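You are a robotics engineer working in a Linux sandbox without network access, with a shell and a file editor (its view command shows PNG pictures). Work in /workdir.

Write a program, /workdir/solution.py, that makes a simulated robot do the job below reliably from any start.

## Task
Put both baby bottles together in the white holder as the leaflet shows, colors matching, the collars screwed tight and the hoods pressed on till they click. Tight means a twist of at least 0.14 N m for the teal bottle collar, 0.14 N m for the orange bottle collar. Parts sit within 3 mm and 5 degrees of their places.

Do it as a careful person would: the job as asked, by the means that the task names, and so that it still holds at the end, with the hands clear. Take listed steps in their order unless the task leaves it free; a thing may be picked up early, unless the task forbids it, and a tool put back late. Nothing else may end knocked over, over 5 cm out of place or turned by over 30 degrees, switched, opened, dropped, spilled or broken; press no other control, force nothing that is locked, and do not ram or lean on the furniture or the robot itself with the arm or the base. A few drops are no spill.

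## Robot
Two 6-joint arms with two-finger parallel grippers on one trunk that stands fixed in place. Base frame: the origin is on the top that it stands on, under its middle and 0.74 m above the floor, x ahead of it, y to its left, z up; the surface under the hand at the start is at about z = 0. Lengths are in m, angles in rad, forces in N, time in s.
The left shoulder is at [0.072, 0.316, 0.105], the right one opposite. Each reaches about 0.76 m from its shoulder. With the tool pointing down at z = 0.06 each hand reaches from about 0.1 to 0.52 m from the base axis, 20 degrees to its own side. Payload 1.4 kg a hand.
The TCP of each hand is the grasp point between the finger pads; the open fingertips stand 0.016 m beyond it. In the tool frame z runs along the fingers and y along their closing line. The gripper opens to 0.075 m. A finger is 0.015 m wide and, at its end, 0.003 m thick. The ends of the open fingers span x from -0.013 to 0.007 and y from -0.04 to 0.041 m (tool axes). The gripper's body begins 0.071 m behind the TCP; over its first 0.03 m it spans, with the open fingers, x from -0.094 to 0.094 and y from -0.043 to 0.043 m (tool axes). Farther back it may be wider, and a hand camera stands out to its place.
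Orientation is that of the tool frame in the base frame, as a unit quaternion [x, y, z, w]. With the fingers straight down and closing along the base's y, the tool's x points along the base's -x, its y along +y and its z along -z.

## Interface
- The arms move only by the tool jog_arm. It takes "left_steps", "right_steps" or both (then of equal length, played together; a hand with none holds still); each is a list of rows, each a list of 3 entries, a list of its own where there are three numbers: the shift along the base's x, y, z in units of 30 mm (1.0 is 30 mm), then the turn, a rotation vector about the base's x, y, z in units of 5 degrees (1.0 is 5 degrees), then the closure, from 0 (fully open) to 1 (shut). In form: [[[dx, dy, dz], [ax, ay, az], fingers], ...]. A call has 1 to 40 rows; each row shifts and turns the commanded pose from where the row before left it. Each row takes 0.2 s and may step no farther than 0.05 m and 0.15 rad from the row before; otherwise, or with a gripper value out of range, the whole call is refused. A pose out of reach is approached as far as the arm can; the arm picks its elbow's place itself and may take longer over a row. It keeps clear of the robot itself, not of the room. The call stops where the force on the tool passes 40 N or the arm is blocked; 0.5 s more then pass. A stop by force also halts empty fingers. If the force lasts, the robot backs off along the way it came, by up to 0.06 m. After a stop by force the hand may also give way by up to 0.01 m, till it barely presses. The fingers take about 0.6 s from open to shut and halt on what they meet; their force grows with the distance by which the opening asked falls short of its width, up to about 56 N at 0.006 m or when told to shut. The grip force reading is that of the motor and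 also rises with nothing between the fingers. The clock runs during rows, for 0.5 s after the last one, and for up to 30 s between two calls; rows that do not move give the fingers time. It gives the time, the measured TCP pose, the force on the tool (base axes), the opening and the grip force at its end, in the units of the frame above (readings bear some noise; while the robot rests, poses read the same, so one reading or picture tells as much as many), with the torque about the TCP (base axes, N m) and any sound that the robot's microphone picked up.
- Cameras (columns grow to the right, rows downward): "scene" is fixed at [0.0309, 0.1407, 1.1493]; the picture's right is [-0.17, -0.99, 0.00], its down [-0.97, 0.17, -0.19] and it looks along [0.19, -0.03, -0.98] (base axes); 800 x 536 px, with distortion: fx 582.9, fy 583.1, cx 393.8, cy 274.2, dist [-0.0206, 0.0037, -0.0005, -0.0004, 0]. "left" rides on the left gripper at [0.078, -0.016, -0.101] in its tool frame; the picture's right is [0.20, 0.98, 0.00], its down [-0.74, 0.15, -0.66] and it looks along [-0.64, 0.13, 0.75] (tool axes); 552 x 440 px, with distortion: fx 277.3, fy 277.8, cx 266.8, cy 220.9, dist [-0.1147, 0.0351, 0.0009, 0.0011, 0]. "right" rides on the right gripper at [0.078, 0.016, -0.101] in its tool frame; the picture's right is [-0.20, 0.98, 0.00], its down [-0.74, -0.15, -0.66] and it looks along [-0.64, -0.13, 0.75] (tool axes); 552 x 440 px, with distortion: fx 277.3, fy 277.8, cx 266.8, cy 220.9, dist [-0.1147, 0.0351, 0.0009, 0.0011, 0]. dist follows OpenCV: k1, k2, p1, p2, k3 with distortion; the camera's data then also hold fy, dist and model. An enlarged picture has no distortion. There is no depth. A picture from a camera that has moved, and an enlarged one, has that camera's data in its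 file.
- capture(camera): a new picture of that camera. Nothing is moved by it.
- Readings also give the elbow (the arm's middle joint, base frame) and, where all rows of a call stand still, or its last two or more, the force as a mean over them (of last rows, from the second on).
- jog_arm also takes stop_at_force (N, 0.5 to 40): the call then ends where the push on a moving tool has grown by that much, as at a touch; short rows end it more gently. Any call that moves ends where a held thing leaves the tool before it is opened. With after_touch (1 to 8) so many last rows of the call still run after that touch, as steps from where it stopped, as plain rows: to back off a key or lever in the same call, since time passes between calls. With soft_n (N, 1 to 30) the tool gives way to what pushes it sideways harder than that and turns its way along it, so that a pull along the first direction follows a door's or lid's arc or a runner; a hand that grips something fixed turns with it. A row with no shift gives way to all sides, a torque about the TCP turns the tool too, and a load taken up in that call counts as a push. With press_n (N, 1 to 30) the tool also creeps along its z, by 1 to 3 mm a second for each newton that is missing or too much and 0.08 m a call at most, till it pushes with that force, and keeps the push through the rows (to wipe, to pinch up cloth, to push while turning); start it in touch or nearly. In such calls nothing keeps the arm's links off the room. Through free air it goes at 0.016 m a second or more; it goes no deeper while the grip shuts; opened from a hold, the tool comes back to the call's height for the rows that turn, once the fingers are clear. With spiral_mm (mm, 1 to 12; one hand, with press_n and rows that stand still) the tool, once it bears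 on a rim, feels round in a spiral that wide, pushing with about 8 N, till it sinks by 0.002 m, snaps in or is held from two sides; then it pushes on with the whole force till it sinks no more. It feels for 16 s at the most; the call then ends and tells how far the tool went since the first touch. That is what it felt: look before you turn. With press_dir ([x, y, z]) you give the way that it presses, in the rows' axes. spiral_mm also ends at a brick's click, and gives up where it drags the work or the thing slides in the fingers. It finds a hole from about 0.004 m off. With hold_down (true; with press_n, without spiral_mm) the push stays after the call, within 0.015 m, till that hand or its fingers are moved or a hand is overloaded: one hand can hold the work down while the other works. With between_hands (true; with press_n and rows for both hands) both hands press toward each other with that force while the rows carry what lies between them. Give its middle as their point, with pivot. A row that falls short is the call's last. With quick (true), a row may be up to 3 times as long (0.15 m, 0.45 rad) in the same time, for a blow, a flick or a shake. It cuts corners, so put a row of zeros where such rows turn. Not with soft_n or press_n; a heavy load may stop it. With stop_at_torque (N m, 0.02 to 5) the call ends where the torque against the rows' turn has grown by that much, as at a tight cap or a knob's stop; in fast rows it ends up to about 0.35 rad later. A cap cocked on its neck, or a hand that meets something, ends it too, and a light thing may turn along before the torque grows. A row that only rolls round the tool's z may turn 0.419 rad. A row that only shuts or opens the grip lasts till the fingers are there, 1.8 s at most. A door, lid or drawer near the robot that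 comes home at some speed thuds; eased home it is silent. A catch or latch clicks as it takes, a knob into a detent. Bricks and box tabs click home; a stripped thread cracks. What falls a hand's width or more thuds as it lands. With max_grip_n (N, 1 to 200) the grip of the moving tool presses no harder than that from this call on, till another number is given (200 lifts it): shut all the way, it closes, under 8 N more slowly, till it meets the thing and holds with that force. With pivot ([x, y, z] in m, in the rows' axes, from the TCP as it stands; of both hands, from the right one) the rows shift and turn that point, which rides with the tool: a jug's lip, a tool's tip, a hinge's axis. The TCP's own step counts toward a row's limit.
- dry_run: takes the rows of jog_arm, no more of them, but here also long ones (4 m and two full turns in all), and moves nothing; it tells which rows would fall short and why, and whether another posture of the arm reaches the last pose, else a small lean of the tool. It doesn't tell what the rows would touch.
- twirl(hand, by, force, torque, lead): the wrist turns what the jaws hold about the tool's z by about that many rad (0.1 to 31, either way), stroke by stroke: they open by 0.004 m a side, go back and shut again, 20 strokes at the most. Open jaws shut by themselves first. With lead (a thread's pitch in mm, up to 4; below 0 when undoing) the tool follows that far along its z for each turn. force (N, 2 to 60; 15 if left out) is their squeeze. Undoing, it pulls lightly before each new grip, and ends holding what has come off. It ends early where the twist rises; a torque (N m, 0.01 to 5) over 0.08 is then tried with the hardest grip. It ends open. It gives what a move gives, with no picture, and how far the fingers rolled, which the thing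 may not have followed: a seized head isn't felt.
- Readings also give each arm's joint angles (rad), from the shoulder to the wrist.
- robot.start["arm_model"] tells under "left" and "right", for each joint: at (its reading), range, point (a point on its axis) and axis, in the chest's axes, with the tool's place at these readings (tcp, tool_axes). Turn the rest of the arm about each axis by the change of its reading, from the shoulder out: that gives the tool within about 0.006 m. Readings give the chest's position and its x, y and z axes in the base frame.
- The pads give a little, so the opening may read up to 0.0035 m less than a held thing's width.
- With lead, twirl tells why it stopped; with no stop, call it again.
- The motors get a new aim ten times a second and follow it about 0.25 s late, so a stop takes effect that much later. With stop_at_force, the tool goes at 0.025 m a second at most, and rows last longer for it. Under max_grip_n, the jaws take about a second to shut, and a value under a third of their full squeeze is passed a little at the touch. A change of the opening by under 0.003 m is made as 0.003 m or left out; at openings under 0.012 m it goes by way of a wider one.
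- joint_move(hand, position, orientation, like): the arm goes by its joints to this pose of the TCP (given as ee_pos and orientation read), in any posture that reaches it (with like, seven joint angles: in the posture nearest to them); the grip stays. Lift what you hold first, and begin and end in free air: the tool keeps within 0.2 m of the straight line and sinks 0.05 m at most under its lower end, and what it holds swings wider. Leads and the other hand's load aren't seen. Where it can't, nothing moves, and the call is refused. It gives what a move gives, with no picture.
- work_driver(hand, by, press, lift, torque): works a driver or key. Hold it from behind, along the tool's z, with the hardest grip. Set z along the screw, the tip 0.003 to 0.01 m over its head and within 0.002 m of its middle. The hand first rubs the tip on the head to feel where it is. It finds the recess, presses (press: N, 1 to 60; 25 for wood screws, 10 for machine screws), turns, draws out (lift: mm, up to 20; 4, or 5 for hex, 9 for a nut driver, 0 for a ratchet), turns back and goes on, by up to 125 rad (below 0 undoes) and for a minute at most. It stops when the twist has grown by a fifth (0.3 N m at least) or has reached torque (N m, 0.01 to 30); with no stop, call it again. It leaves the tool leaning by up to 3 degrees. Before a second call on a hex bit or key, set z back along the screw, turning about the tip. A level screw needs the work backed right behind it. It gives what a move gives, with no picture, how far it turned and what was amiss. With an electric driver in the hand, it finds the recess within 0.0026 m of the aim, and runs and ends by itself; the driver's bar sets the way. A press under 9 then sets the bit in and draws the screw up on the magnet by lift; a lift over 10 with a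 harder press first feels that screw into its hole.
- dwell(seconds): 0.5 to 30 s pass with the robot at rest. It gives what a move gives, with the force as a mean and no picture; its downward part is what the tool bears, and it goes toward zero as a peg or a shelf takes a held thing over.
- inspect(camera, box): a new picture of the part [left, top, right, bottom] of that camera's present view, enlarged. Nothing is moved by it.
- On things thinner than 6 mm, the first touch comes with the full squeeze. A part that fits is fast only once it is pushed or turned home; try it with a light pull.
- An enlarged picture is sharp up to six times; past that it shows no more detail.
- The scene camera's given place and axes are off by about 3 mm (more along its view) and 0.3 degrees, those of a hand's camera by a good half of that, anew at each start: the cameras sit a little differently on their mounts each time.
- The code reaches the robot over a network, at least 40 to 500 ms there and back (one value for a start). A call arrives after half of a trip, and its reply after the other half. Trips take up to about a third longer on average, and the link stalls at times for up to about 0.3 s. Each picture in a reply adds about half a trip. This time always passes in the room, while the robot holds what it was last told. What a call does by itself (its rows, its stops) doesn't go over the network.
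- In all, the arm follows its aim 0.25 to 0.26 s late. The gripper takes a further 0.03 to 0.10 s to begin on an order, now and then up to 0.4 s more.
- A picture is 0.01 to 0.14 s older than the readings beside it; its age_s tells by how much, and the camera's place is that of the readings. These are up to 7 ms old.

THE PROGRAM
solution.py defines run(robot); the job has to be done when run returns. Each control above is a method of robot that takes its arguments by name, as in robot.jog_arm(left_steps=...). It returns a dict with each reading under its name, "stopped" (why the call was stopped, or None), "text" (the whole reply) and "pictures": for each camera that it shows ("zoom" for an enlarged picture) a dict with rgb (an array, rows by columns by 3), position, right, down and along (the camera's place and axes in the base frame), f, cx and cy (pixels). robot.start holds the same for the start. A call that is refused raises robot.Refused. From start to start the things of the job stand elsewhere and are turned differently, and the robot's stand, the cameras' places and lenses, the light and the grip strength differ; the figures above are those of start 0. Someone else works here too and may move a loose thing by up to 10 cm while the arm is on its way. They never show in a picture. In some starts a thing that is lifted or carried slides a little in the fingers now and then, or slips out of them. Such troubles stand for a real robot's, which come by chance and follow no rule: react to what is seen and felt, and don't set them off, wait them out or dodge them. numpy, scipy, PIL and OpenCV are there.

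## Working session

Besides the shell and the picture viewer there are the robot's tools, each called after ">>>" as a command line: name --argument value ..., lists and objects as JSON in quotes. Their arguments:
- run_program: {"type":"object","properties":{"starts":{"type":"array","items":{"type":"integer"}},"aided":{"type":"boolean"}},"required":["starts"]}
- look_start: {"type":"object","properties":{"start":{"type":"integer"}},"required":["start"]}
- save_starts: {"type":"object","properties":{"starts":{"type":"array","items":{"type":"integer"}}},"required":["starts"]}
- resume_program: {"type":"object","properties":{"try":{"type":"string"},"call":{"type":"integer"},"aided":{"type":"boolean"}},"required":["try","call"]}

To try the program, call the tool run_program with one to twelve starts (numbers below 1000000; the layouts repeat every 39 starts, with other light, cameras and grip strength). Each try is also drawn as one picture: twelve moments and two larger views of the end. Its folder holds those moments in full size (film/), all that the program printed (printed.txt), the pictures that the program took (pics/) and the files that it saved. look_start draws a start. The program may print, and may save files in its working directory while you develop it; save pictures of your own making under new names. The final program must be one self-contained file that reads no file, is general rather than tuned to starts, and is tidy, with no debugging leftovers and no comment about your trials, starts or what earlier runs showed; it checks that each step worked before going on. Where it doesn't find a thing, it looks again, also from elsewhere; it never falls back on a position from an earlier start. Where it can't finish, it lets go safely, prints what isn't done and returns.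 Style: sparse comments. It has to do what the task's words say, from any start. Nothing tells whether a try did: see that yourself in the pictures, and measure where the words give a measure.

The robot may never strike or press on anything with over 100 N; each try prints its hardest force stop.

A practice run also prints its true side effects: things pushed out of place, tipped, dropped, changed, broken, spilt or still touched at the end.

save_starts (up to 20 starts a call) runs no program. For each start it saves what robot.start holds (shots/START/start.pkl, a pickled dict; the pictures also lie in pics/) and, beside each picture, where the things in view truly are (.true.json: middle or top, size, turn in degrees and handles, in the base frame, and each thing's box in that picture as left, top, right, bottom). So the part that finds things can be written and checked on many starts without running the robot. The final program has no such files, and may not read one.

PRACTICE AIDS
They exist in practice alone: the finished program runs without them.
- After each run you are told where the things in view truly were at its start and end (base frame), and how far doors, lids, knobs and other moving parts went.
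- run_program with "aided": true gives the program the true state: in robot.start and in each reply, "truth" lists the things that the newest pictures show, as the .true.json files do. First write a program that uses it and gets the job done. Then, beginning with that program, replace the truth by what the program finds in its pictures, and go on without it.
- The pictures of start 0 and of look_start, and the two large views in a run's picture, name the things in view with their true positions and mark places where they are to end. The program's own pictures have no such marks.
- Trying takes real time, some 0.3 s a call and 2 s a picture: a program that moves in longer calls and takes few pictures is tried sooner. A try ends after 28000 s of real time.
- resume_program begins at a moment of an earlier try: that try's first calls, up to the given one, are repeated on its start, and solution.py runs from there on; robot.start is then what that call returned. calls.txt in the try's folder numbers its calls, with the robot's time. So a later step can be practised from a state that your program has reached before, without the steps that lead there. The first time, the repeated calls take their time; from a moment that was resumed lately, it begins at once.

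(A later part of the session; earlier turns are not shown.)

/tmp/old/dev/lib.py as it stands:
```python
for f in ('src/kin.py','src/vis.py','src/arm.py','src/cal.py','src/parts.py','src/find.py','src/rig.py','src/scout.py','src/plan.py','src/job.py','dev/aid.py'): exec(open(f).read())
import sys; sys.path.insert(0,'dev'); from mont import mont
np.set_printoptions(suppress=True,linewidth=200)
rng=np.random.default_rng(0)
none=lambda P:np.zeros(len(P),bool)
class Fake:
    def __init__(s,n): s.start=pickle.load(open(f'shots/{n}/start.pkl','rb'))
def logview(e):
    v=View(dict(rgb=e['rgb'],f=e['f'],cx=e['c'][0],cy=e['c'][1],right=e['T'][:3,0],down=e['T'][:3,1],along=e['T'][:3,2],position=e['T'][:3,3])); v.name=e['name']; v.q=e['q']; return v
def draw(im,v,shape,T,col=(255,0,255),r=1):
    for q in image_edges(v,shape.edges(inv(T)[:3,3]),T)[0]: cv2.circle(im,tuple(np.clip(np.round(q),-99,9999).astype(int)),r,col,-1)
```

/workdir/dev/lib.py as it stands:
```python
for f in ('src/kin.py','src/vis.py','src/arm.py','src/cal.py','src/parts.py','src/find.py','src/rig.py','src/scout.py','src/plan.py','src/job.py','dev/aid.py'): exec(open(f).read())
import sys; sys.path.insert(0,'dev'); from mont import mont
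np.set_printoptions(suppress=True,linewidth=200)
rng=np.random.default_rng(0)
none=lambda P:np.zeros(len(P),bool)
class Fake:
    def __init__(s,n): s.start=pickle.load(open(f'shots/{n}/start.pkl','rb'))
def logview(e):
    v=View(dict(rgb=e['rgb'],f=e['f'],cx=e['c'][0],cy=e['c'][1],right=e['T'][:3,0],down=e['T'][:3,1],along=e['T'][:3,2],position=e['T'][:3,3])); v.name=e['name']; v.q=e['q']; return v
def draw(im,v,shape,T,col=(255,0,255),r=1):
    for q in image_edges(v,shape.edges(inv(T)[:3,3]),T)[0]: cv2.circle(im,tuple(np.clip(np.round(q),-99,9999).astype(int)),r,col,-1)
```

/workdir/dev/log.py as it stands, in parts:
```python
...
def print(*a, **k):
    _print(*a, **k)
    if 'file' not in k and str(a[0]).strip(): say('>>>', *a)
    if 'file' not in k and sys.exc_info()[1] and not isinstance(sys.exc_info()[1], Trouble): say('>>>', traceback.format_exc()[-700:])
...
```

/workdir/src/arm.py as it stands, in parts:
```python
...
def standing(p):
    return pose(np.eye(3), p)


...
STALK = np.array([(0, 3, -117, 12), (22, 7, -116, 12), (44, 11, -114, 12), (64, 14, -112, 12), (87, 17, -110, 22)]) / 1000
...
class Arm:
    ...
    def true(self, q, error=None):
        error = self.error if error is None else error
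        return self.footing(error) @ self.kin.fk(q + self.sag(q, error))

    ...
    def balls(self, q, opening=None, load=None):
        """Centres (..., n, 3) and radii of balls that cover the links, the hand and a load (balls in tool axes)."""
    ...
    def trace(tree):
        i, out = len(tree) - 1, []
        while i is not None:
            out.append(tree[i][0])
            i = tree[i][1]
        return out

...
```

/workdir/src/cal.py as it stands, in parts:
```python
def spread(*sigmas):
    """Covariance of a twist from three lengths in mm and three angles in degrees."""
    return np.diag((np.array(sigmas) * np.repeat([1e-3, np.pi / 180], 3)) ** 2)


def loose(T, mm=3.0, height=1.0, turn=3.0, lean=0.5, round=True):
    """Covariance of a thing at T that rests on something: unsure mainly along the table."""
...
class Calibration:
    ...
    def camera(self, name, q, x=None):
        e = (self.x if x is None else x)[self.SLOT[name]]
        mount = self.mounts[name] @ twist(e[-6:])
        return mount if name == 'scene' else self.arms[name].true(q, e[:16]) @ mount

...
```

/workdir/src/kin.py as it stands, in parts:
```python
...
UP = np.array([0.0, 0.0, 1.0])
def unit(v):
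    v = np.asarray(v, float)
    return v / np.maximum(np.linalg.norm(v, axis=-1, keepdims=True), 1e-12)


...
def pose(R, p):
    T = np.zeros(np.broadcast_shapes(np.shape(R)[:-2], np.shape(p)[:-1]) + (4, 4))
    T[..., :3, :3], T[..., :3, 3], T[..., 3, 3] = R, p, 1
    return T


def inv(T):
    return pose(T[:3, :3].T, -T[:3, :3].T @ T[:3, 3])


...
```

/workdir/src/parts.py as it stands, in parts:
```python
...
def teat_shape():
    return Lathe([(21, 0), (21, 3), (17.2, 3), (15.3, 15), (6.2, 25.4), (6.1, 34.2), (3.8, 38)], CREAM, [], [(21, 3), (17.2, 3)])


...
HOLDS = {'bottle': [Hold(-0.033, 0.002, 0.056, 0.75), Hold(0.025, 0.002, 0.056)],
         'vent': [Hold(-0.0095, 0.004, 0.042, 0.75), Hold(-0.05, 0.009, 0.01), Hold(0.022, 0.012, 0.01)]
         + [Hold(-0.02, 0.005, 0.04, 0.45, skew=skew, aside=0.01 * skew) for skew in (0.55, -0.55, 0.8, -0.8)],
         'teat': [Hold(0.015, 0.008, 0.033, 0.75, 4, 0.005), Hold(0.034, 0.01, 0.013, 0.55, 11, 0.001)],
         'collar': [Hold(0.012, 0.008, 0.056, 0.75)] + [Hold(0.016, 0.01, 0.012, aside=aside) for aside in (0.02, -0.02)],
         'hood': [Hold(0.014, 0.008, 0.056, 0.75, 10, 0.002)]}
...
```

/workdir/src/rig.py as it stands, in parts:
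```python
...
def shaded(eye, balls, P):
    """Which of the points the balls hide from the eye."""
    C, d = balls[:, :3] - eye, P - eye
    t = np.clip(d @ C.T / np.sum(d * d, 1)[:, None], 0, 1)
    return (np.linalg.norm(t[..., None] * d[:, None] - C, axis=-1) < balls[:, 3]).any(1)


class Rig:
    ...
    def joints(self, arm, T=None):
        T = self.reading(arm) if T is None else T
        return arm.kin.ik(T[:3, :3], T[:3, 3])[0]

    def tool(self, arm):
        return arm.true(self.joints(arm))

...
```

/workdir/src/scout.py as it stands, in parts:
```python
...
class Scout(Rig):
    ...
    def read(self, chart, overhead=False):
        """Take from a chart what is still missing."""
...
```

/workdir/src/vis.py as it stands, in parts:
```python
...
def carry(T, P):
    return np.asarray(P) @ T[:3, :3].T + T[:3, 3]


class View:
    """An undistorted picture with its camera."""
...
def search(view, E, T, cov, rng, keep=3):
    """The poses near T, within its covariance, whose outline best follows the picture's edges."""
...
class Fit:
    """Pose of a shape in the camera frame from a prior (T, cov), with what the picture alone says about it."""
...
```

```bash
cd /workdir && cat > dev/tt.py <<'E'
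import re,glob,sys
for pre in sys.argv[1:]:
  for f in sorted(glob.glob('runs/%s_start*/trace.txt'%pre)):
    L=open(f).read().split('\n'); on=False; shut=None
    for l in L:
        if 'shut' in l: shut=l.split()[-1]
        if re.search(r'place . teat',l): on=True; k=0; arm=l.split()[3]
        elif re.search(r'sits . teat',l): on=False; ins=True
        if on:
            m=re.search(r'see teat .* err\((.*?)\) T(\d+) in\((.*?)\) (-?\d+)',l)
            if m: te=[int(v) for v in m[1].split(',')]; T=m[2]; lean=m[4]; q=re.findall(r'q(\d\.\d\d)',l)
            m=re.search(r'see \w+-stack .* err\((.*?)\)',l)
            if m: se=[int(v) for v in m[1].split(',')]
            m=re.search(r'lower (\w+) \((.*?)\)',l)
            if m:
                print(f[5:-10],arm,k,'open',shut,'rel',[b-a for a,b in zip(te,se)],'T',T,'lean',lean,q,m[1],m[2],'STUCK' if float(m[2].split(',')[2])>2.2 else ''); k+=1
E
python dev/tt.py 032 033 036; ./vw 036_start114 3 520 94 96 97 98 101 178
```

```text
032_start100 L 0 open 26.1 rel [0, -1, 0] T 1 lean -29 ['0.79', '0.78'] True 2.3,-0.7,1.4 
032_start100 L 0 open 26.6 rel [-1, -1, 1] T 1 lean -39 ['0.80', '0.81'] True 2.1,-1.2,1.0 
032_start101 L 0 open 26.6 rel [-3, 1, 3] T 1 lean -30 ['0.83', '0.83'] True 2.3,-3.1,3.4 STUCK
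032_start101 L 1 open 26.6 rel [-3, 1, 2] T 4 lean -31 ['0.85', '0.87'] True -0.4,-0.6,2.2 
032_start101 R 0 open 24.4 rel [-1, -1, 1] T 2 lean -28 ['0.68', '0.71'] True -0.8,0.2,0.1 
032_start102 R 0 open 25.9 rel [-1, -1, 3] T 0 lean -30 ['0.87', '0.87'] True 1.2,0.6,0.7 
032_start102 L 0 open 26.3 rel [0, -1, 0] T 1 lean -39 ['0.76', '0.82'] True 0.9,-0.9,-0.1 
032_start103 L 0 open 25.6 rel [-2, 1, 2] T 2 lean -27 ['0.76', '0.78'] True 1.9,-0.7,3.4 STUCK
032_start103 L 0 open 24.6 rel [-2, 0, 2] T 2 lean -39 ['0.69', '0.73'] True 2.9,-1.4,4.7 STUCK
032_start103 L 1 open 24.6 rel [-2, 1, 3] T 2 lean -39 ['0.73', '0.73'] True 2.5,-1.6,3.8 STUCK
032_start103 L 2 open 24.6 rel [-2, 1, 2] T 2 lean -38 ['0.75', '0.72'] True 3.7,-2.9,4.3 STUCK
032_start103 L 3 open 24.6 rel [-3, 2, 3] T 2 lean -37 ['0.75', '0.71'] True 1.9,-2.4,4.1 STUCK
032_start103 L 4 open 24.6 rel [-3, 1, 2] T 2 lean -35 ['0.72', '0.71'] True 2.0,-1.4,3.6 STUCK
032_start103 L 5 open 24.6 rel [-3, 1, 2] T 2 lean -35 ['0.72', '0.71'] True 0.9,0.2,0.5 
032_start103 L 6 open 24.6 rel [-3, 1, 2] T 2 lean -35 ['0.72', '0.71'] True -0.1,-0.2,0.5 
032_start103 L 0 open 24.7 rel [-2, 1, 3] T 0 lean -39 ['0.70', '0.75'] True 1.1,-1.8,3.5 STUCK
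032_start103 L 1 open 24.7 rel [-2, 0, 2] T 1 lean -41 ['0.61', '0.62'] True 0.2,-0.2,-0.6 
032_start95 L 0 open 26.4 rel [0, 0, 1] T 0 lean -30 ['0.87', '0.87'] True 1.2,-0.9,0.4 
032_start95 L 0 open 27.3 rel [0, 1, 1] T 0 lean -21 ['0.80', '0.80'] True 0.2,0.7,0.4 
032_start96 L 0 open 26.7 rel [-2, 1, 0] T 0 lean -39 ['0.84', '0.86'] False 0.6,-0.9,6.7 STUCK
032_start96 L 1 open 26.7 rel [-2, 1, 1] T 5 lean -43 ['0.83', '0.83'] True 0.8,-0.3,2.2 
032_start96 L 0 open 28.0 rel [-2, 1, 0] T 0 lean -40 ['0.80', '0.80'] True 0.5,-0.3,0.3 
032_start97 L 0 open 27.0 rel [-1, 0, 0] T 0 lean -39 ['0.78', '0.78'] True 1.0,0.2,1.5 
032_start97 L 0 open 27.7 rel [1, -1, 1] T 0 lean -40 ['0.70', '0.74'] True 1.3,0.4,-0.0 
032_start98 R 0 open 27.2 rel [1, -1, 1] T 0 lean -30 ['0.89', '0.97'] True -0.0,1.0,0.2 
032_start98 R 0 open 26.4 rel [-2, -1, 2] T 1 lean -20 ['0.81', '0.79'] True 1.2,-0.8,0.2 
032_start99 R 0 open 26.2 rel [0, 1, 2] T 1 lean -39 ['0.80', '0.81'] True 0.6,0.3,-0.1 
032_start99 R 0 open 27.2 rel [0, 0, 1] T 1 lean -40 ['0.89', '0.89'] True 0.9,-0.5,0.3 
033_start104 L 0 open 39.3 rel [-1, -1, 2] T 1 lean -29 ['0.90', '0.91'] True 0.9,-0.2,0.1 
033_start104 L 0 open 39.3 rel [1, -1, 1] T 1 lean -40 ['0.77', '0.79'] True 1.1,0.2,0.8 
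033_start105 R 0 open 38.6 rel [0, 0, 0] T 1 lean -40 ['0.91'] True 0.2,1.0,1.9 
033_start105 R 0 open 38.6 rel [0, 0, 0] T 1 lean -39 ['0.83', '0.83'] True 0.6,0.3,1.4 
033_start107 R 0 open 39.4 rel [1, -1, 1] T 0 lean -40 ['0.86', '0.84'] True 1.0,-0.0,-0.1 
033_start107 L 0 open 39.4 rel [1, -2, 1] T 0 lean -40 ['0.87', '0.91'] True 1.6,-0.8,1.9 
033_start109 L 0 open 39.6 rel [0, 1, 1] T 1 lean -40 ['0.85', '0.86'] True -0.8,0.7,0.5 
033_start109 L 0 open 39.6 rel [0, -2, 2] T 4 lean -82 ['0.71', '0.71'] True 0.8,-0.4,1.0 
033_start110 L 0 open 39.4 rel [0, -2, 0] T 0 lean -40 ['0.79', '0.80'] True -0.1,-2.1,2.0 
033_start110 L 0 open 39.4 rel [1, -2, 0] T 0 lean -41 ['0.83', '0.80'] True 0.3,-0.9,-0.2 
033_start111 L 0 open 39.5 rel [-3, 1, 3] T 0 lean -40 ['0.84', '0.85'] True 2.1,-2.9,4.6 STUCK
033_start111 L 1 open 39.5 rel [-3, 2, 1] T 1 lean -39 ['0.84', '0.84'] True 1.4,-1.0,2.8 STUCK
033_start111 R 0 open 39.5 rel [0, 1, 1] T 0 lean -30 ['0.74', '0.73'] True 0.5,0.9,1.0 
033_start112 L 0 open 38.8 rel [-1, 0, 0] T 1 lean -31 ['0.75', '0.77'] True 1.2,-1.5,1.9 
033_start112 L 0 open 38.8 rel [0, -1, 1] T 0 lean -40 ['0.79', '0.78'] True -0.2,-0.8,-0.9 
036_start104 L 0 open 24.4 rel [-2, 0, 3] T 1 lean -29 ['0.73', '0.72'] True 4.2,-2.0,3.3 STUCK
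036_start104 L 0 open 27.8 rel [-1, 0, 1] T 0 lean -40 ['0.83', '0.84'] True 1.2,-0.8,1.7 
036_start105 R 0 open 27.8 rel [-1, -1, 1] T 0 lean -30 ['0.81', '0.83'] True -0.4,0.3,-1.4 
036_start105 R 0 open 27.6 rel [-1, 0, 0] T 0 lean -40 ['0.81', '0.83'] True 0.6,1.2,1.5 
036_start106 L 0 open 28.2 rel [1, 0, 1] T 1 lean -31 ['0.72', '0.80'] True 0.1,-0.4,-0.4 
036_start106 L 0 open 28.2 rel [1, 2, 0] T 1 lean -31 ['0.77', '0.75'] True 0.5,0.9,0.9 
036_start108 R 0 open 28.1 rel [1, 0, 1] T 0 lean -40 ['0.72', '0.71'] True 1.5,2.2,3.0 STUCK
036_start108 L 0 open 26.2 rel [-1, 0, 1] T 1 lean -39 ['0.87', '0.86'] True 0.1,0.4,-0.0 
036_start111 R 0 open 25.5 rel [0, -1, 2] T 2 lean -27 ['0.76', '0.77'] True -0.6,0.2,0.4 
036_start111 L 0 open 24.5 rel [-3, 1, 1] T 2 lean -39 ['0.68', '0.69'] True 1.8,-2.2,4.6 STUCK
036_start111 L 1 open 24.5 rel [-3, 2, 1] T 2 lean -36 ['0.78', '0.74'] True 1.8,-2.8,4.0 STUCK
036_start111 L 2 open 24.5 rel [-4, 3, 3] T 1 lean -35 ['0.79', '0.76'] True -0.1,-2.7,2.6 STUCK
036_start112 L 0 open 27.9 rel [-2, 4, 3] T 1 lean -29 ['0.63', '0.68'] True 0.4,-1.7,2.1 
036_start112 L 0 open 28.2 rel [0, -1, 0] T 1 lean -41 ['0.84', '0.83'] True 0.5,-0.7,0.5 
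036_start113 R 0 open 27.8 rel [1, 1, 0] T 0 lean -40 ['0.74', '0.75'] True 4.0,1.2,2.7 STUCK
036_start113 R 0 open 27.8 rel [2, 0, -1] T 0 lean -40 ['0.79', '0.80'] True -0.2,0.6,-0.3 
036_start114 L 0 open 28.8 rel [-2, -2, 0] T 1 lean -51 ['0.68', '0.67'] True 1.8,-2.1,4.0 STUCK
036_start114 L 1 open 28.8 rel [-4, -20, 5] T 10 lean -53 ['0.42', '0.53'] True -0.8,-0.3,0.8 
036_start114 R 0 open 27.5 rel [2, 1, -1] T 5 lean -40 ['0.74', '0.88'] True 0.7,0.2,1.1 
036_start115 R 0 open 25.2 rel [-1, -2, 2] T 1 lean -28 ['0.83', '0.81'] True 0.4,0.6,-0.1 
036_start115 L 0 open 28.0 rel [0, 0, 2] T 3 lean -39 ['0.85', '0.88'] True 0.5,-1.0,0.1 
```

View /tmp/m.png

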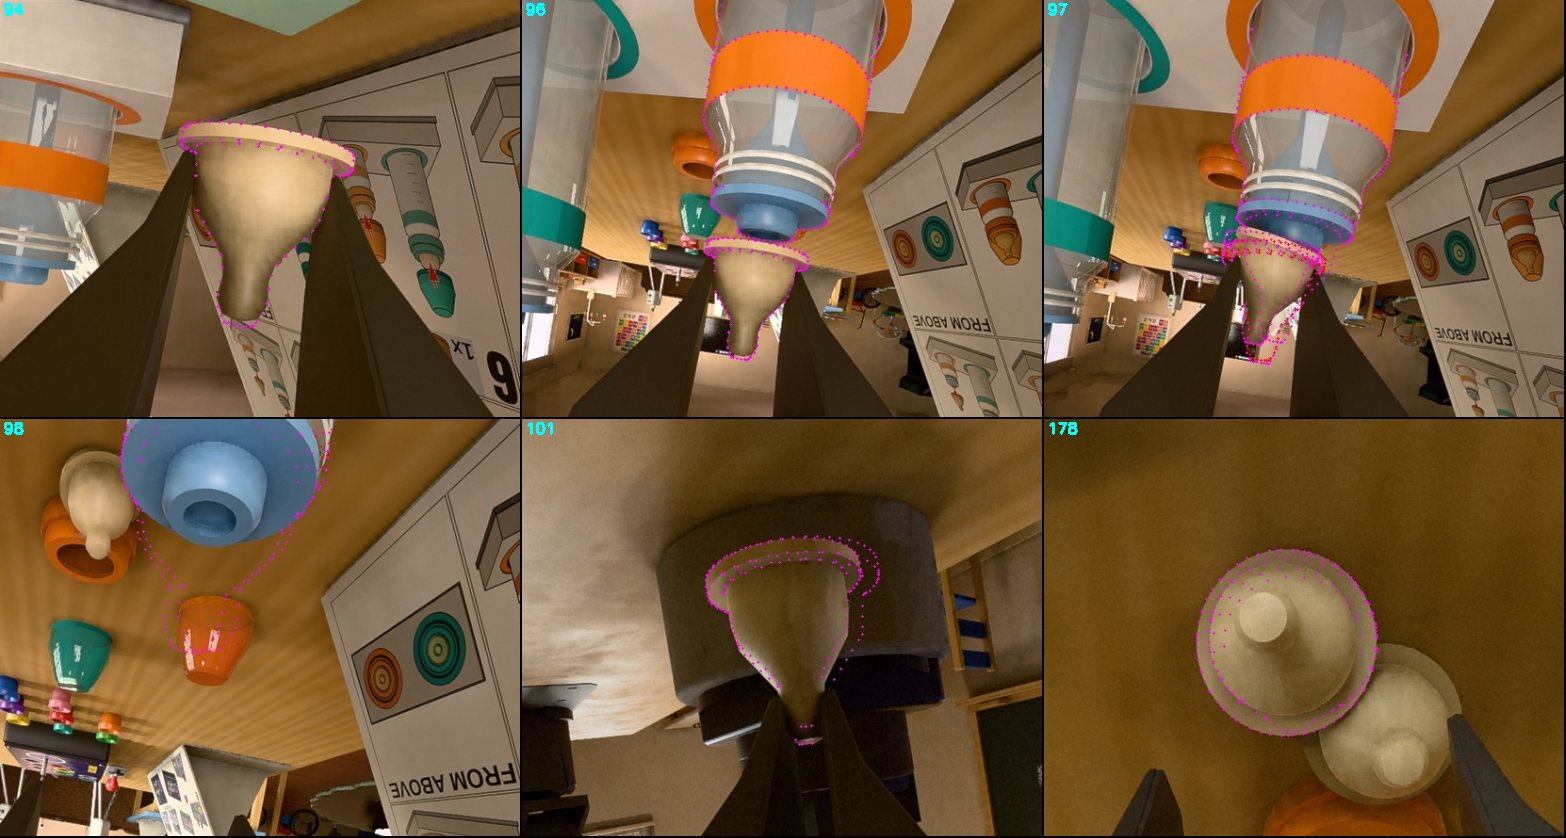

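```bash
cd /workdir && ls runs/036_start111/pics | sed -n '1,12p;200,215p'; cat dev/ld.py; python - <<'E'
import json,glob
f=sorted(glob.glob('runs/036_start111/pics/*.true.json'))
print(len(f))
if f:
    print(f[75]); print(open(f[75]).read()[:1500])
E
df -h . | tail -1; du -sh runs
```

```text
000_left.json
000_left.png
000_right.json
000_right.png
000_scene.json
000_scene.png
011_zoom.json
011_zoom.png
012_zoom.json
012_zoom.png
013_zoom.json
013_zoom.png
525_zoom.png
530_zoom.json
530_zoom.png
531_zoom.json
531_zoom.png
542_zoom.json
542_zoom.png
545_zoom.json
545_zoom.png
549_zoom.json
549_zoom.png
557_zoom.json
557_zoom.png
561_zoom.json
561_zoom.png
579_zoom.json
exec(open('dev/lib.py').read())
import io,zlib
def load(run,call):
    class L(pickle.Unpickler):
        def persistent_load(s,i): return None if i in('robot','none') else globals()[i]
    job=L(io.BytesIO(zlib.decompress(open(f'runs/{run}/v/state{call}.bin','rb').read()))).load()
    ref=Job(Fake(0))
    for a,b in [(job,ref)]+list(zip(job.arms.values(),ref.arms.values()))+list(zip(job.parts,ref.parts))+list(zip(job.stacks,ref.stacks)):
        for k,v in b.__dict__.items():
            if k not in a.__dict__ or k=='holds': a.__dict__[k]=v
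    return job
0
/dev/vda        252G  7.1G   75G   9% /
5.3G	runs
```

```bash
cd /workdir && ls runs/036_start111/pics | grep png | tr '\n' ' '; echo; ls runs/036_start111/pics | grep -c png; cat runs/036_start111/pics/530_zoom.json; sed -n '280,292p' runs/036_start111/calls.txt | cut -c1-200; cat src/cal.py; ls dev
```

```text
000_left.png 000_right.png 000_scene.png 011_zoom.png 012_zoom.png 013_zoom.png 014_zoom.png 022_zoom.png 026_zoom.png 030_zoom.png 034_zoom.png 039_zoom.png 043_zoom.png 047_zoom.png 052_zoom.png 056_zoom.png 060_zoom.png 064_zoom.png 069_zoom.png 073_zoom.png 076_zoom.png 082_zoom.png 083_zoom.png 084_zoom.png 085_zoom.png 090_zoom.png 091_zoom.png 092_zoom.png 093_zoom.png 098_zoom.png 099_zoom.png 100_zoom.png 101_zoom.png 106_zoom.png 110_zoom.png 116_zoom.png 117_zoom.png 130_zoom.png 133_zoom.png 134_zoom.png 139_zoom.png 140_zoom.png 149_zoom.png 155_zoom.png 156_zoom.png 164_zoom.png 168_zoom.png 169_zoom.png 173_zoom.png 174_zoom.png 183_zoom.png 189_zoom.png 190_zoom.png 203_zoom.png 207_zoom.png 208_left.png 209_zoom.png 214_zoom.png 223_zoom.png 227_zoom.png 228_zoom.png 238_zoom.png 241_zoom.png 242_left.png 243_zoom.png 248_zoom.png 256_zoom.png 259_zoom.png 265_zoom.png 266_zoom.png 276_zoom.png 281_zoom.png 285_zoom.png 293_zoom.png 299_zoom.png 300_zoom.png 312_zoom.png 316_zoom.png 320_zoom.png 327_zoom.png 335_zoom.png 343_zoom.png 348_zoom.png 349_zoom.png 358_zoom.png 362_zoom.png 366_zoom.png 372_zoom.png 376_zoom.png 380_zoom.png 443_zoom.png 448_zoom.png 449_zoom.png 459_zoom.png 462_zoom.png 466_zoom.png 473_zoom.png 477_zoom.png 481_zoom.png 525_zoom.png 530_zoom.png 531_zoom.png 542_zoom.png 545_zoom.png 549_zoom.png 557_zoom.png 561_zoom.png 579_zoom.png 580_zoom.png 590_zoom.png 593_zoom.png 597_zoom.png 605_zoom.png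 609_zoom.png 
114
{"position": [0.3874, -0.2191, 0.1162], "right": [-0.9735, 0.1655, 0.1575], "down": [0.1825, 0.1488, 0.9719], "along": [0.1374, 0.9749, -0.1752], "f": 578.1, "cx": 321.2, "cy": 501.0, "age_s": 0.047}280 452.1 s dwell
281 452.3 s inspect
282 453.4 s jog_arm
283 454.2 s jog_arm
284 455.4 s dwell
285 455.6 s inspect
286 456.7 s jog_arm
287 457.5 s jog_arm
288 458.4 s jog_arm
289 459.2 s jog_arm
290 460.1 s jog_arm
291 461.4 s dwell
292 461.5 s inspect


def spread(*sigmas):
    """Covariance of a twist from three lengths in mm and three angles in degrees."""
    return np.diag((np.array(sigmas) * np.repeat([1e-3, np.pi / 180], 3)) ** 2)


def loose(T, mm=3.0, height=1.0, turn=3.0, lean=0.5, round=True):
    """Covariance of a thing at T that rests on something: unsure mainly along the table."""
    A = np.kron(np.eye(2), T[:3, :3].T)
    cov = A @ spread(mm, mm, height, lean, lean, turn) @ A.T
    if round:
        cov[5], cov[:, 5] = 0, 0
    return cov


def seen_from(T, cov):
    """A covariance in the frame in which T is given, in the frame of T."""
    A = adjoint(inv(T))
    return A @ cov @ A.T


class Calibration:
    """Kalman filter over the errors of both arms and all cameras, with the holder as the target."""
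    SLOT = {'left': slice(0, 22), 'right': slice(22, 44), 'scene': slice(44, 50)}
    NOISE = spread(0.35, 0.35, 0.35, 0.1, 0.1, 0.1)

    def __init__(self, arms, mounts):
        self.arms, self.mounts = arms, mounts
        hand = np.r_[Arm.SIGMA ** 2, np.diag(spread(1.7, 1.7, 2.5, 0.2, 0.2, 0.2))]
        self.x = np.r_[Arm.MEAN, np.zeros(6), Arm.MEAN, np.zeros(15)]
        self.P = np.diag(np.r_[hand, hand, np.diag(spread(3, 3, 6, 0.3, 0.3, 0.3)), np.zeros(3)])
        self.share()

    def share(self):
        for side, arm in self.arms.items():
            arm.error = self.x[self.SLOT[side]][:16]

    def camera(self, name, q, x=None):
        e = (self.x if x is None else x)[self.SLOT[name]]
        mount = self.mounts[name] @ twist(e[-6:])
        return mount if name == 'scene' else self.arms[name].true(q, e[:16]) @ mount

    def holder(self, x=None):
        x = self.x if x is None else x
        return pose(rot([0, 0, x[52]]), [x[50], x[51], 0])

    def loosen(self, mm, T=None):
        """The holder may have shifted by so much, from T if that is given."""
        self.P[50:, 50:] += np.diag(np.array([1e-3, 1e-3, 5e-3]) * mm) ** 2
        if T is not None:
            self.x[50:] = T[0, 3], T[1, 3], np.arctan2(T[1, 0], T[0, 0])

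    def expect(self, name, q, x=None):
        """The holder in the camera frame and how it changes with the state."""
        x = self.x if x is None else x
        view = lambda x: inv(self.camera(name, q, x)) @ self.holder(x)
        T, J = view(x), np.zeros((6, len(x)))
        for i in np.r_[self.SLOT[name], 50:53]:
            J[:, i] = untwist(inv(T) @ view(x + 1e-5 * np.eye(len(x))[i])) / 1e-5
        return T, J

    def prior(self, name, q):
        T, J = self.expect(name, q)
        return T, J @ self.P @ J.T + seen_from(T, self.NOISE)

    def doubt(self, name, q):
        """Covariance of the camera's pose, in its own frame."""
        T, J = self.expect(name, q)
        return seen_from(inv(T), J[:, :50] @ self.P[:50, :50] @ J[:, :50].T) + self.NOISE

    def update(self, name, q, T, info):
        """Take in a sighting of the holder, unless it contradicts the others."""
        noise = 2 * np.linalg.inv(info + np.eye(6)) + seen_from(T, self.NOISE)
        x = self.x
        for _ in range(3):
            guess, J = self.expect(name, q, x)
            miss = untwist(inv(guess) @ T) + J @ (x - self.x)
            S = J @ self.P @ J.T + noise
            gain = self.P @ J.T @ np.linalg.inv(S)
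            x = self.x + gain @ miss
        self.surprise = miss @ np.linalg.solve(S, miss)
        if self.surprise > 45:
            return False
        self.x, self.P = x, self.P - gain @ S @ gain.T
        self.share()
        return True
_e6.py
_state.py
aid.py
arc.py
cal1.pkl
cal1.py
cal2.py
cal3.py
cal4.py
cm.py
col.py
ds.py
e1.py
e10.py
e11.py
e12.py
e13.py
e14.py
e2.py
e3.py
e4.py
e5.py
e6.py
e7.py
e8.py
e9.py
e_stall.py
e_teat.py
g1.py
g2.py
lc.py
ld.py
lib.py
log.py
lw.py
mont.py
mont2.py
prof.pkl
prof.py
qs.py
res.sh
resume.py
rp.py
shapefit.py
show.py
sim.py
solution_032.py
stats.py
sub.py
t1.py
t2.py
t3.py
t4.py
t5.py
t6.py
td.py
td2.py
td3.py
td4.py
td5.py
td6.py
td7.py
td8.py
th.py
tk.py
tp.py
tp2.py
tq.py
tq2.py
tt.py
util.py
```

```bash
cd /workdir && cat dev/lib.py; cat dev/tq2.py | head -50
```

```text
for f in ('src/kin.py','src/vis.py','src/arm.py','src/cal.py','src/parts.py','src/find.py','src/rig.py','src/scout.py','src/plan.py','src/job.py','dev/aid.py'): exec(open(f).read())
import sys; sys.path.insert(0,'dev'); from mont import mont
np.set_printoptions(suppress=True,linewidth=200)
rng=np.random.default_rng(0)
none=lambda P:np.zeros(len(P),bool)
class Fake:
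    def __init__(s,n): s.start=pickle.load(open(f'shots/{n}/start.pkl','rb'))
def logview(e):
    v=View(dict(rgb=e['rgb'],f=e['f'],cx=e['c'][0],cy=e['c'][1],right=e['T'][:3,0],down=e['T'][:3,1],along=e['T'][:3,2],position=e['T'][:3,3])); v.name=e['name']; v.q=e['q']; return v
def draw(im,v,shape,T,col=(255,0,255),r=1):
    for q in image_edges(v,shape.edges(inv(T)[:3,3]),T)[0]: cv2.circle(im,tuple(np.clip(np.round(q),-99,9999).astype(int)),r,col,-1)
exec(open('dev/tp.py').read().split('\nif __name__')[0])
s,name=int(sys.argv[1]),sys.argv[2]
job=setup(s)
order=['bottle','vent','teat','collar','hood']
p=[p for p in job.parts if p.name==name][int(sys.argv[3]) if len(sys.argv)>3 else 0]
for step in range(order.index(p.kind)):
    for st in job.stacks:
        q=st.parts[step]; q.rest(job.seat(q,st).T); st.members[q]=st.height(q); st.steady()
print(p.name,carry(p.T,[[0,0,0],[0,0,p.shape.height]]).round(3).tolist(), 'holder',job.cal.holder()[:2,3].round(3))
for b in job.blocks([p])+FIXTURES:
    d=b.distance(carry(p.T,p.outline())).min()
    if d<.09: print('  near',b.T[:3,3].round(3),b.half.round(3),'%.0f'%(1000*d))
import itertools
res=[]
for lv,sk,sp in itertools.product((-.046,-.052,-.058,-.068),np.radians([-60,-45,-30,-15,15,30,45,60]),(.034,.044,.056,.07)):
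    p.use((lv,.009,.01,sk)); p.span=sp
    for arm in job.arms.values():
      for lean in np.radians([-100,-80,-60,-50,-40,60,80,100,120]):
        sc,_=job.ways_to_take(arm,p,lean)
        if sc.max()>0: res.append((round(float(sc.max()),2),lv,round(np.degrees(sk)),sp,arm.side[0],round(np.degrees(lean)),int(np.argmax(sc))))
for r in sorted(res)[::-1][:10]: print(r)
```

```bash
cd /workdir && cat > dev/tv.py <<'E'
# collect teat pictures with truth: python dev/tv.py 032 033 036 -> /tmp/tv.pkl
exec(open('dev/lib.py').read())
import re,glob,json,io,zlib,os
class H9(tuple):
    def __new__(c,*a): return HOLDS['teat'][0]
def load(run,call):
    class L(pickle.Unpickler):
        def persistent_load(s,i): return None if i in('robot','none') else H9 if i=='Hold' else globals().get(i)
    return L(io.BytesIO(zlib.decompress(open(f'{run}/v/state{call}.bin','rb').read()))).load()
def pics(run): return [f for f in sorted(glob.glob(run+'/pics/*.png'),key=lambda f:int(os.path.basename(f).split('_')[0])) if not os.path.basename(f).startswith('000')]
def getview(job,f,side):
    p=json.load(open(f[:-4]+'.json')); p['rgb']=cv2.imread(f)[...,::-1].copy(); v=View(p); arm=job.arms[side]
    v.name=side; v.q=job.joints(arm,v.T@inv(job.cal.mounts[side])); v.T=job.cal.camera(side,v.q); return v
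vec=lambda s:np.array([float(x) for x in s.split(',')])/1000
if __name__=='__main__' and len(sys.argv)>1 and 'tv.py' in sys.argv[0]:
  out=[]
  for pre in sys.argv[1:]:
    for run in sorted(glob.glob('runs/%s_start*'%pre)):
        L=open(run+'/trace.txt').read().split('\n'); on=False; shut=None
        states=sorted(int(f.split('state')[1][:-4]) for f in glob.glob(run+'/v/state*'))
        for l in L:
            if 'shut' in l: shut=float(l.split()[-1])
            if re.search(r'take . teat',l): c0=int(l.split()[0]); shut=None
            if m:=re.search(r'place (.) teat (\w+)',l): on=True; k=0; side={'L':'left','R':'right'}[m[1]]; col=m[2]
            elif re.search(r'sits . teat',l) or 'Trouble' in l or 'lower' in l: on=False
            if on:
                if m:=re.search(r'see teat v(\d+) .* \((.*?)\) t\d+ err\((.*?)\) T(\d+) in\((.*?)\) (-?\d+)',l): t=m
                if m:=re.search(r'see \w+-stack v(\d+) .* \((.*?)\) t\d+ err\((.*?)\)',l):
                    out.append(dict(run=run,call=max(s for s in states if s<=c0),k=k,side=side,col=col,shut=shut,v=int(m[1]),teat=vec(t[2]),terr=vec(t[3]),tilt=int(t[4]),inh=vec(t[5]),lean=int(t[6]),stack=vec(m[2]),serr=vec(m[3]))); k+=1
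  pickle.dump(out,open('/tmp/tv.pkl','wb')); print(len(out))
E
cat > dev/tv2.py <<'E'
exec(open('dev/tv.py').read())
class Sq:
    def __init__(s,shape,sc): s.shape,s.scale=shape,np.array(sc)
    def edges(s,eye): return s.shape.edges(eye/s.scale)*np.r_[s.scale,s.scale,1/s.scale,1]
D=[d for d in pickle.load(open('/tmp/tv.pkl','rb')) if d['k']==1]
for d in D[int(sys.argv[1])::2]:
    job=load(d['run'],d['call']); v=getview(job,pics(d['run'])[d['v']-1],d['side']); arm=job.arms[d['side']]
    st=next(s for s in job.stacks if s.colour==d['col']); tool=arm.true(v.q)
    hid=lambda P:shaded(v.T[:3,3],np.c_[arm.balls(v.q)][:-len(STALK)],P)
    st.T=standing([*d['stack'][:2],0.006]); T=inv(v.T)@st.T
    fs=Fit(v,st,T,loose(st.T,6,6,0,.3),hid,rng); S=v.T@fs.T; sm=carry(S,[0,0,st.level/2])
    cam_err=sm-(d['stack']-d['serr'])
    true=d['teat']-d['terr']+cam_err
    z=UP; y=unit(tool[:3,1]-z*(tool[:3,1]@z)); T0=pose(np.stack([np.cross(y,z),y,z],1),true-0.019*z); ray=unit(true-v.T[:3,3])
    res=[]
    for sy in np.arange(.66,1.0,.03):
        f=Fit(v,Sq(teat_shape(),[1,sy,1]),inv(v.T)@T0,spread(5,5,5,2,3,0),hid,rng); res.append((f.quality,sy,(carry(v.T@f.T,[0,0,.019])-true)@ray*1000))
    res=np.array(res); w=np.exp((res[:,0]-res[:,0].max())/.02); w/=w.sum()
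    zero=np.interp(0,res[:,2],res[:,1]) if res[-1,2]>res[0,2] else np.nan
    print(d['run'][5:],d['side'][0],d['shut'],'lean',d['lean'],'was %.1f'%((d['terr']-d['serr'])@ray*1000),'stackmove %.1f'%((sm-d['stack'])@ray*1000),'best q %.2f sy %.2f depth %.1f'%(res[:,0].max(),w@res[:,1],w@res[:,2]),'sy at zero %.2f'%zero,flush=True)
E
export OMP_NUM_THREADS=1; python dev/tv.py 032 033 036 && (python dev/tv2.py 0 > /tmp/a0 2>&1 & python dev/tv2.py 1 > /tmp/a1 2>&1; wait; cat /tmp/a0 /tmp/a1 | sort -k3,3n)
```

```text
102
033_start104 l None lean -29 was 1.5 stackmove -0.1 best q 0.84 sy 0.83 depth 1.0 sy at zero 0.66
033_start104 l None lean -40 was -1.1 stackmove 0.0 best q 0.85 sy 0.87 depth 0.1 sy at zero 0.68
033_start105 r None lean -39 was 0.0 stackmove 0.4 best q 0.83 sy 0.84 depth 1.7 sy at zero 0.80
033_start105 r None lean -40 was 0.0 stackmove -0.4 best q 0.86 sy 0.86 depth 1.8 sy at zero 0.84
033_start107 l None lean -40 was -1.8 stackmove -0.2 best q 0.89 sy 0.84 depth 1.4 sy at zero 0.82
033_start107 r None lean -40 was -0.7 stackmove 0.3 best q 0.88 sy 0.87 depth 1.3 sy at zero 0.85
033_start109 l None lean -40 was 1.2 stackmove 0.6 best q 0.83 sy 0.84 depth -0.3 sy at zero 0.66
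033_start109 l None lean -82 was -2.6 stackmove -0.1 best q 0.80 sy 0.92 depth 1.3 sy at zero 0.66
033_start110 l None lean -40 was -2.0 stackmove 0.0 best q 0.74 sy 0.85 depth -1.1 sy at zero nan
033_start110 l None lean -41 was -2.2 stackmove -0.1 best q 0.86 sy 0.89 depth 1.2 sy at zero 0.99
033_start111 l None lean -40 was 3.2 stackmove 0.9 best q 0.84 sy 0.84 depth 0.8 sy at zero 0.83
033_start111 r None lean -30 was -0.3 stackmove -0.3 best q 0.70 sy 0.87 depth 1.4 sy at zero 0.66
033_start112 l None lean -31 was 0.1 stackmove 0.2 best q 0.75 sy 0.87 depth 0.8 sy at zero 0.69
033_start112 l None lean -40 was -0.6 stackmove -0.3 best q 0.82 sy 0.87 depth 0.1 sy at zero 0.66
032_start101 r 24.4 lean -28 was 1.7 stackmove 0.3 best q 0.79 sy 0.78 depth -0.2 sy at zero 0.68
036_start104 l 24.4 lean -29 was 3.0 stackmove -0.7 best q 0.88 sy 0.78 depth 1.1 sy at zero 0.68
036_start111 l 24.5 lean -39 was 2.8 stackmove 0.6 best q 0.83 sy 0.79 depth 0.5 sy at zero 0.79
032_start103 l 24.6 lean -39 was 2.1 stackmove 0.8 best q 0.88 sy 0.78 depth -0.6 sy at zero nan
032_start103 l 24.7 lean -39 was 2.8 stackmove 0.2 best q 0.88 sy 0.78 depth 0.4 sy at zero nan
036_start115 r 25.2 lean -28 was 2.8 stackmove 0.2 best q 0.85 sy 0.81 depth 2.4 sy at zero 0.71
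036_start111 r 25.5 lean -27 was 1.2 stackmove -0.6 best q 0.82 sy 0.79 depth 0.0 sy at zero 0.93
032_start103 l 25.6 lean -27 was 2.8 stackmove 0.1 best q 0.88 sy 0.80 depth 1.5 sy at zero 0.70
032_start102 r 25.9 lean -30 was 2.5 stackmove 0.7 best q 0.83 sy 0.84 depth 2.4 sy at zero 0.66
032_start100 l 26.1 lean -29 was -0.6 stackmove 0.0 best q 0.80 sy 0.82 depth 0.0 sy at zero 0.70
032_start99 r 26.2 lean -39 was 1.0 stackmove 0.9 best q 0.80 sy 0.83 depth 0.4 sy at zero 0.83
036_start108 l 26.2 lean -39 was 0.8 stackmove 0.2 best q 0.89 sy 0.82 depth -1.4 sy at zero 0.83
032_start102 l 26.3 lean -39 was -0.9 stackmove 0.2 best q 0.78 sy 0.82 depth -1.8 sy at zero nan
032_start95 l 26.4 lean -30 was 0.4 stackmove -0.5 best q 0.85 sy 0.86 depth 2.0 sy at zero nan
032_start98 r 26.4 lean -20 was 3.0 stackmove -0.0 best q 0.73 sy 0.83 depth 1.1 sy at zero 0.66
032_start100 l 26.6 lean -39 was 1.5 stackmove -0.1 best q 0.80 sy 0.84 depth 2.9 sy at zero 0.82
032_start101 l 26.6 lean -30 was 3.8 stackmove 1.4 best q 0.80 sy 0.84 depth 2.2 sy at zero 0.66
032_start96 l 26.7 lean -39 was 2.1 stackmove 0.9 best q 0.81 sy 0.83 depth -1.1 sy at zero 0.84
032_start97 l 27.0 lean -39 was 1.0 stackmove -0.2 best q 0.76 sy 0.84 depth 2.1 sy at zero nan
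032_start98 r 27.2 lean -30 was -0.7 stackmove -0.1 best q 0.84 sy 0.87 depth 1.1 sy at zero 0.66
032_start99 r 27.2 lean -40 was 0.2 stackmove 0.7 best q 0.91 sy 0.84 depth -0.4 sy at zero 0.85
032_start95 l 27.3 lean -21 was 1.1 stackmove 0.2 best q 0.76 sy 0.87 depth 3.1 sy at zero 0.66
036_start114 r 27.5 lean -40 was -2.4 stackmove -0.2 best q 0.85 sy 0.86 depth -0.5 sy at zero 0.86
036_start105 r 27.6 lean -40 was 0.3 stackmove 0.3 best q 0.85 sy 0.86 depth 1.7 sy at zero 0.66
032_start97 l 27.7 lean -40 was -1.0 stackmove -0.3 best q 0.72 sy 0.86 depth 0.9 sy at zero nan
036_start104 l 27.8 lean -40 was 1.0 stackmove 0.1 best q 0.87 sy 0.86 depth 0.5 sy at zero 0.68
036_start105 r 27.8 lean -30 was 1.6 stackmove 0.5 best q 0.77 sy 0.87 depth 2.1 sy at zero 0.71
036_start113 r 27.8 lean -40 was -1.3 stackmove 0.2 best q 0.77 sy 0.86 depth -0.3 sy at zero nan
036_start113 r 27.8 lean -40 was -2.1 stackmove -0.2 best q 0.79 sy 0.86 depth -1.4 sy at zero 0.87
036_start112 l 27.9 lean -29 was 5.3 stackmove 0.4 best q 0.77 sy 0.81 depth 3.1 sy at zero 0.76
032_start96 l 28.0 lean -40 was 1.7 stackmove 0.9 best q 0.77 sy 0.86 depth 0.4 sy at zero 0.66
036_start115 l 28.0 lean -39 was 0.5 stackmove -0.6 best q 0.91 sy 0.87 depth 2.0 sy at zero 0.66
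036_start108 r 28.1 lean -40 was -0.6 stackmove 0.3 best q 0.75 sy 0.89 depth 1.9 sy at zero 0.99
036_start106 l 28.2 lean -31 was -0.2 stackmove 0.0 best q 0.73 sy 0.87 depth 0.5 sy at zero 0.87
036_start106 l 28.2 lean -31 was 0.2 stackmove 0.0 best q 0.79 sy 0.88 depth 1.2 sy at zero 0.86
036_start112 l 28.2 lean -41 was -0.8 stackmove -0.3 best q 0.85 sy 0.87 depth -0.4 sy at zero 0.69
036_start114 l 28.8 lean -51 was -1.8 stackmove 0.1 best q 0.79 sy 0.91 depth -0.6 sy at zero nan
```

```bash
cd /workdir && cat > dev/tv3.py <<'E'
exec(open('dev/tv.py').read())
class Sq:
    def __init__(s,shape,sc): s.shape,s.scale=shape,np.array(sc)
    def edges(s,eye): return s.shape.edges(eye/s.scale)*np.r_[s.scale,s.scale,1/s.scale,1]
D=[d for d in pickle.load(open('/tmp/tv.pkl','rb')) if d['k']==1 and d['shut']]
out=[]; cols=[]
G=[(1,1,0),(1.03,1,0),(1.06,1,0),(.97,1,0),(1,1.03,0),(1,.97,0),(1,1,.02),(1,1,-.02)]
for d in D[int(sys.argv[1])::2]:
    job=load(d['run'],d['call']); v=getview(job,pics(d['run'])[d['v']-1],d['side']); arm=job.arms[d['side']]
    st=next(s for s in job.stacks if s.colour==d['col']); tool=arm.true(v.q)
    hid=lambda P:shaded(v.T[:3,3],np.c_[arm.balls(v.q)][:-len(STALK)],P)
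    st.T=standing([*d['stack'][:2],0.006]); T=inv(v.T)@st.T
    fs=Fit(v,st,T,loose(st.T,6,6,0,.3),hid,rng); S=v.T@fs.T; sm=carry(S,[0,0,st.level/2])
    true=d['teat']-d['terr']+sm-(d['stack']-d['serr'])
    z=UP; y=unit(tool[:3,1]-z*(tool[:3,1]@z)); T0=pose(np.stack([np.cross(y,z),y,z],1),true-0.019*z); ray=unit(true-v.T[:3,3])
    res=[]
    for sx,sz,dy in G:
        f=Fit(v,Sq(teat_shape(),[sx,(d['shut']+1.5)/33.4+dy,sz]),inv(v.T)@T0,spread(5,5,5,2,3,0),hid,rng); W=v.T@f.T
        e=(W[:3,3]-T0[:3,3])@T0[:3,:3]*1000; e[0]*=np.sign(T0[:3,0]@ray)
        res.append((f.quality,*e,np.degrees(np.arccos(W[2,2])),d['lean']))
    out.append(res)
pickle.dump(out,open('/tmp/o%s.pkl'%sys.argv[1],'wb'))
E
export OMP_NUM_THREADS=1; (python dev/tv3.py 0 & python dev/tv3.py 1; wait); python - <<'E'
import pickle,numpy as np
np.set_printoptions(suppress=True,precision=2,linewidth=200)
A=np.array(pickle.load(open('/tmp/o0.pkl','rb'))+pickle.load(open('/tmp/o1.pkl','rb')))
for k,g in enumerate([(1,1,0),(1.03,1,0),(1.06,1,0),(.97,1,0),(1,1.03,0),(1,.97,0),(1,1,.02),(1,1,-.02)]): print(g,A[:,k].mean(0)[:5],A[:,k].std(0)[1:4],'x at -30/-40',A[A[:,k,5]>-35,k,1].mean().round(2),A[A[:,k,5]<=-35,k,1].mean().round(2))
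E
```

```text
(1, 1, 0) [ 0.8   1.27  0.18 -1.4   1.25] [2.21 0.64 1.55] x at -30/-40 1.83 0.85
(1.03, 1, 0) [ 0.8   1.42  0.21 -1.34  1.26] [2.   0.65 1.18] x at -30/-40 1.85 1.09
(1.06, 1, 0) [ 0.81  1.72  0.22 -1.44  1.54] [2.06 0.66 1.21] x at -30/-40 2.28 1.3
(0.97, 1, 0) [ 0.79  0.85  0.22 -1.18  1.32] [1.99 0.63 1.16] x at -30/-40 1.12 0.63
(1, 1.03, 0) [ 0.79  2.06  0.24 -1.94  1.15] [2.07 0.68 1.29] x at -30/-40 2.34 1.84
(1, 0.97, 0) [ 0.77  0.15  0.13 -0.45  1.42] [2.2  0.66 1.28] x at -30/-40 0.45 -0.08
(1, 1, 0.02) [ 0.77  2.9   0.24 -1.89  1.53] [2.1  0.73 1.35] x at -30/-40 3.06 2.77
(1, 1, -0.02) [ 0.79 -0.75  0.17 -0.52  1.3 ] [2.08 0.63 1.09] x at -30/-40 -0.34 -1.06
```

```bash
cd /workdir && awk '/screw|plan orange collar/{f=1} f' runs/036_start112/trace.txt | grep -v "holder v" | cut -c1-210 | sed -n '1,75p'
```

```text
 383  688 plan orange collar _
 383  688  -> 1.31 R 0.52 None w0.056
 383  688 take R orange collar 0.52
 388  700  see orange collar v102 r False  q0.41/1.00 q0.44/1.00 (412,-23,10) t0 err(132,349,-0) T0
 388  700 >>> Trouble: the orange collar is not where it was
 390  702 survey
 394  709  overview
 411  736   read chart19 1s h1.00 l0.84 s0.93 others 9 missing: [] guess: []
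 411  736    + orange collar (404,-26,10) t180 err(124,346,-0) T0
 413  745 plan orange collar _
 413  745  -> 0 None 0.00 None wNone
 413  745 plan teal collar _
 413  745  -> 1.28 R 0.52 None w0.056
 413  745 take R teal collar 0.52
 418  759  see teal collar v113 r True  q0.92/1.00 (71,-105,9) t0 err(2,2,-1) T0
 423  764  lower True (-0.2,-0.2,-0.3) [2. 2. 2.]
 424  766  shut 54.7
 427  769  see teal collar v115 r True  q0.93/0.92 (71,-105,46) t1 err(3,2,-2) T0 in(0.8,-0.1,7.8) -30
 427  769 place R teal collar teal-stack
 431  777  see teal collar v116 r True  q0.94/0.89 (242,14,209) t0 err(6,-1,-4) T1 in(0.8,-0.2,7.9) -30
 431  777  see teal-stack v116 r True  q0.61/0.69 q0.60/0.69 (242,13,75) t0 err(4,-2,-1) T0
 435  782  see teal collar v117 r True  q0.94/0.92 (243,14,174) t0 err(5,-0,-3) T0 in(0.9,-0.2,7.9) -30
 435  782  see teal-stack v117 r True  q0.69/0.69 q0.70/0.69 (242,13,74) t0 err(4,-2,-2) T0
 439  786  lower True (0.1,-0.7,-0.3) [0. 2. 2.]
 441  787  see teal collar v118 r True  q0.85/0.75 q0.87/0.73 (243,12,149) t0 err(6,-1,-3) T1 in(0.9,-0.1,7.8) -29
 443  790 sits R teal collar teal-stack
 445  791  see teal-stack v119 r True  q0.71/0.50 q0.71/0.50 (241,13,74) t0 err(3,-2,-2) T0
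 445  791  see teal collar v119 r True  q0.74/0.87 q0.74/0.84 (242,15,148) t0 err(4,-0,-3) T0
 445  791  -> True
 445  791 screw teal-stack
 445  791  sweep teal-stack teal collar (241,14,132)
 445  791   -> L 0.17 [34]
 450  804  see teal-stack v120 l True  q0.81/0.88 q0.81/0.88 (242,14,75) t0 err(4,-1,-1) T0
 458  824  stroke 14 0.05
 464  843  stroke 14 0.04
 471  863  stroke 14 0.05
 478  883  stroke 14 0.04
 484  902  stroke 18 0.32
 488  909  see teal collar v121 l True  q0.91/0.77 (243,12,144) t0 err(4,-2,-1) T0
 488  909  sunk 6.9
 488  909 plan orange collar _
 488  909  -> 0 None 0.00 None wNone
 488  909 >>> Trouble: no way to get the orange collar to its place
 490  915 survey
 495  923  overview
 511  950   read chart20 1s h1.00 l0.84 s0.93 others 9 missing: ['orange collar'] guess: ['orange collar(412,-23)']
 518  964   read chart21 1s h1.00 l0.84 s0.93 others 9 missing: ['orange collar'] guess: ['orange collar(412,-23)']
 520  973  peer (412,-23,0)
 523  979   read chart22 1s h1.00 l0.84 s0.93 others 9 missing: ['orange collar'] guess: ['orange collar(403,-33)']
 524  979   see orange collar v137 r False  q0.37/1.00 q0.33/1.00 (400,-23,27) t90 err(120,349,17) T0
 524  979  peer (80,-550,0)
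 527  987   read chart23 0s h1.00 l0.84 s0.93 others 9 missing: ['orange collar'] guess: []
 527  987  peer (80,-330,0)
 527  987  peer (80,110,0)
 531  998   read chart24 0s h1.00 l0.84 s0.93 others 9 missing: ['orange collar'] guess: []
 531  998  peer (80,-110,0)
 535 1010   read chart25 0s h1.00 l0.84 s0.93 others 9 missing: ['orange collar'] guess: ['orange collar(392,-44)']
 536 1010   see orange collar v141 r False  q0.27/1.00 q0.51/1.00 (398,-36,27) t90 err(118,336,17) T0
 536 1010  peer (80,330,0)
 540 1021   read chart26 0s h1.00 l0.84 s0.93 others 9 missing: ['orange collar'] guess: []
 540 1021  peer (300,110,0)
 544 1032   read chart27 0s h1.00 l0.84 s0.93 others 9 missing: ['orange collar'] guess: ['orange collar(387,-5)']
 545 1032   see orange collar v144 l False  q0.45/1.00 q0.52/1.00 (395,-12,27) t90 err(115,360,17) T0
 545 1032  peer (300,-110,0)
 549 1044   read chart28 0s h1.00 l0.84 s0.93 others 9 missing: ['orange collar'] guess: []
 549 1044  peer (520,110,0)
 553 1054   read chart29 1s h1.00 l0.84 s0.93 others 9 missing: ['orange collar'] guess: ['orange collar(409,0)']
 554 1054   see orange collar v147 l False  q0.42/1.00 q0.52/1.00 (409,-10,27) t90 err(129,362,17) T0
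 554 1054  peer (520,-110,0)
 558 1066   read chart30 0s h1.00 l0.84 s0.93 others 9 missing: ['orange collar'] guess: ['orange collar(411,-22)']
 559 1066   see orange collar v149 r False  q0.34/1.00 q0.46/1.00 (411,-22,10) t0 err(131,350,0) T0
 559 1066  peer (520,-770,0)
 563 1076   read chart31 0s h1.00 l0.84 s0.93 others 9 missing: ['orange collar'] guess: []
 563 1076  peer (520,-330,0)
 566 1084   read chart32 0s h1.00 l0.84 s0.93 others 9 missing: ['orange collar'] guess: []
```

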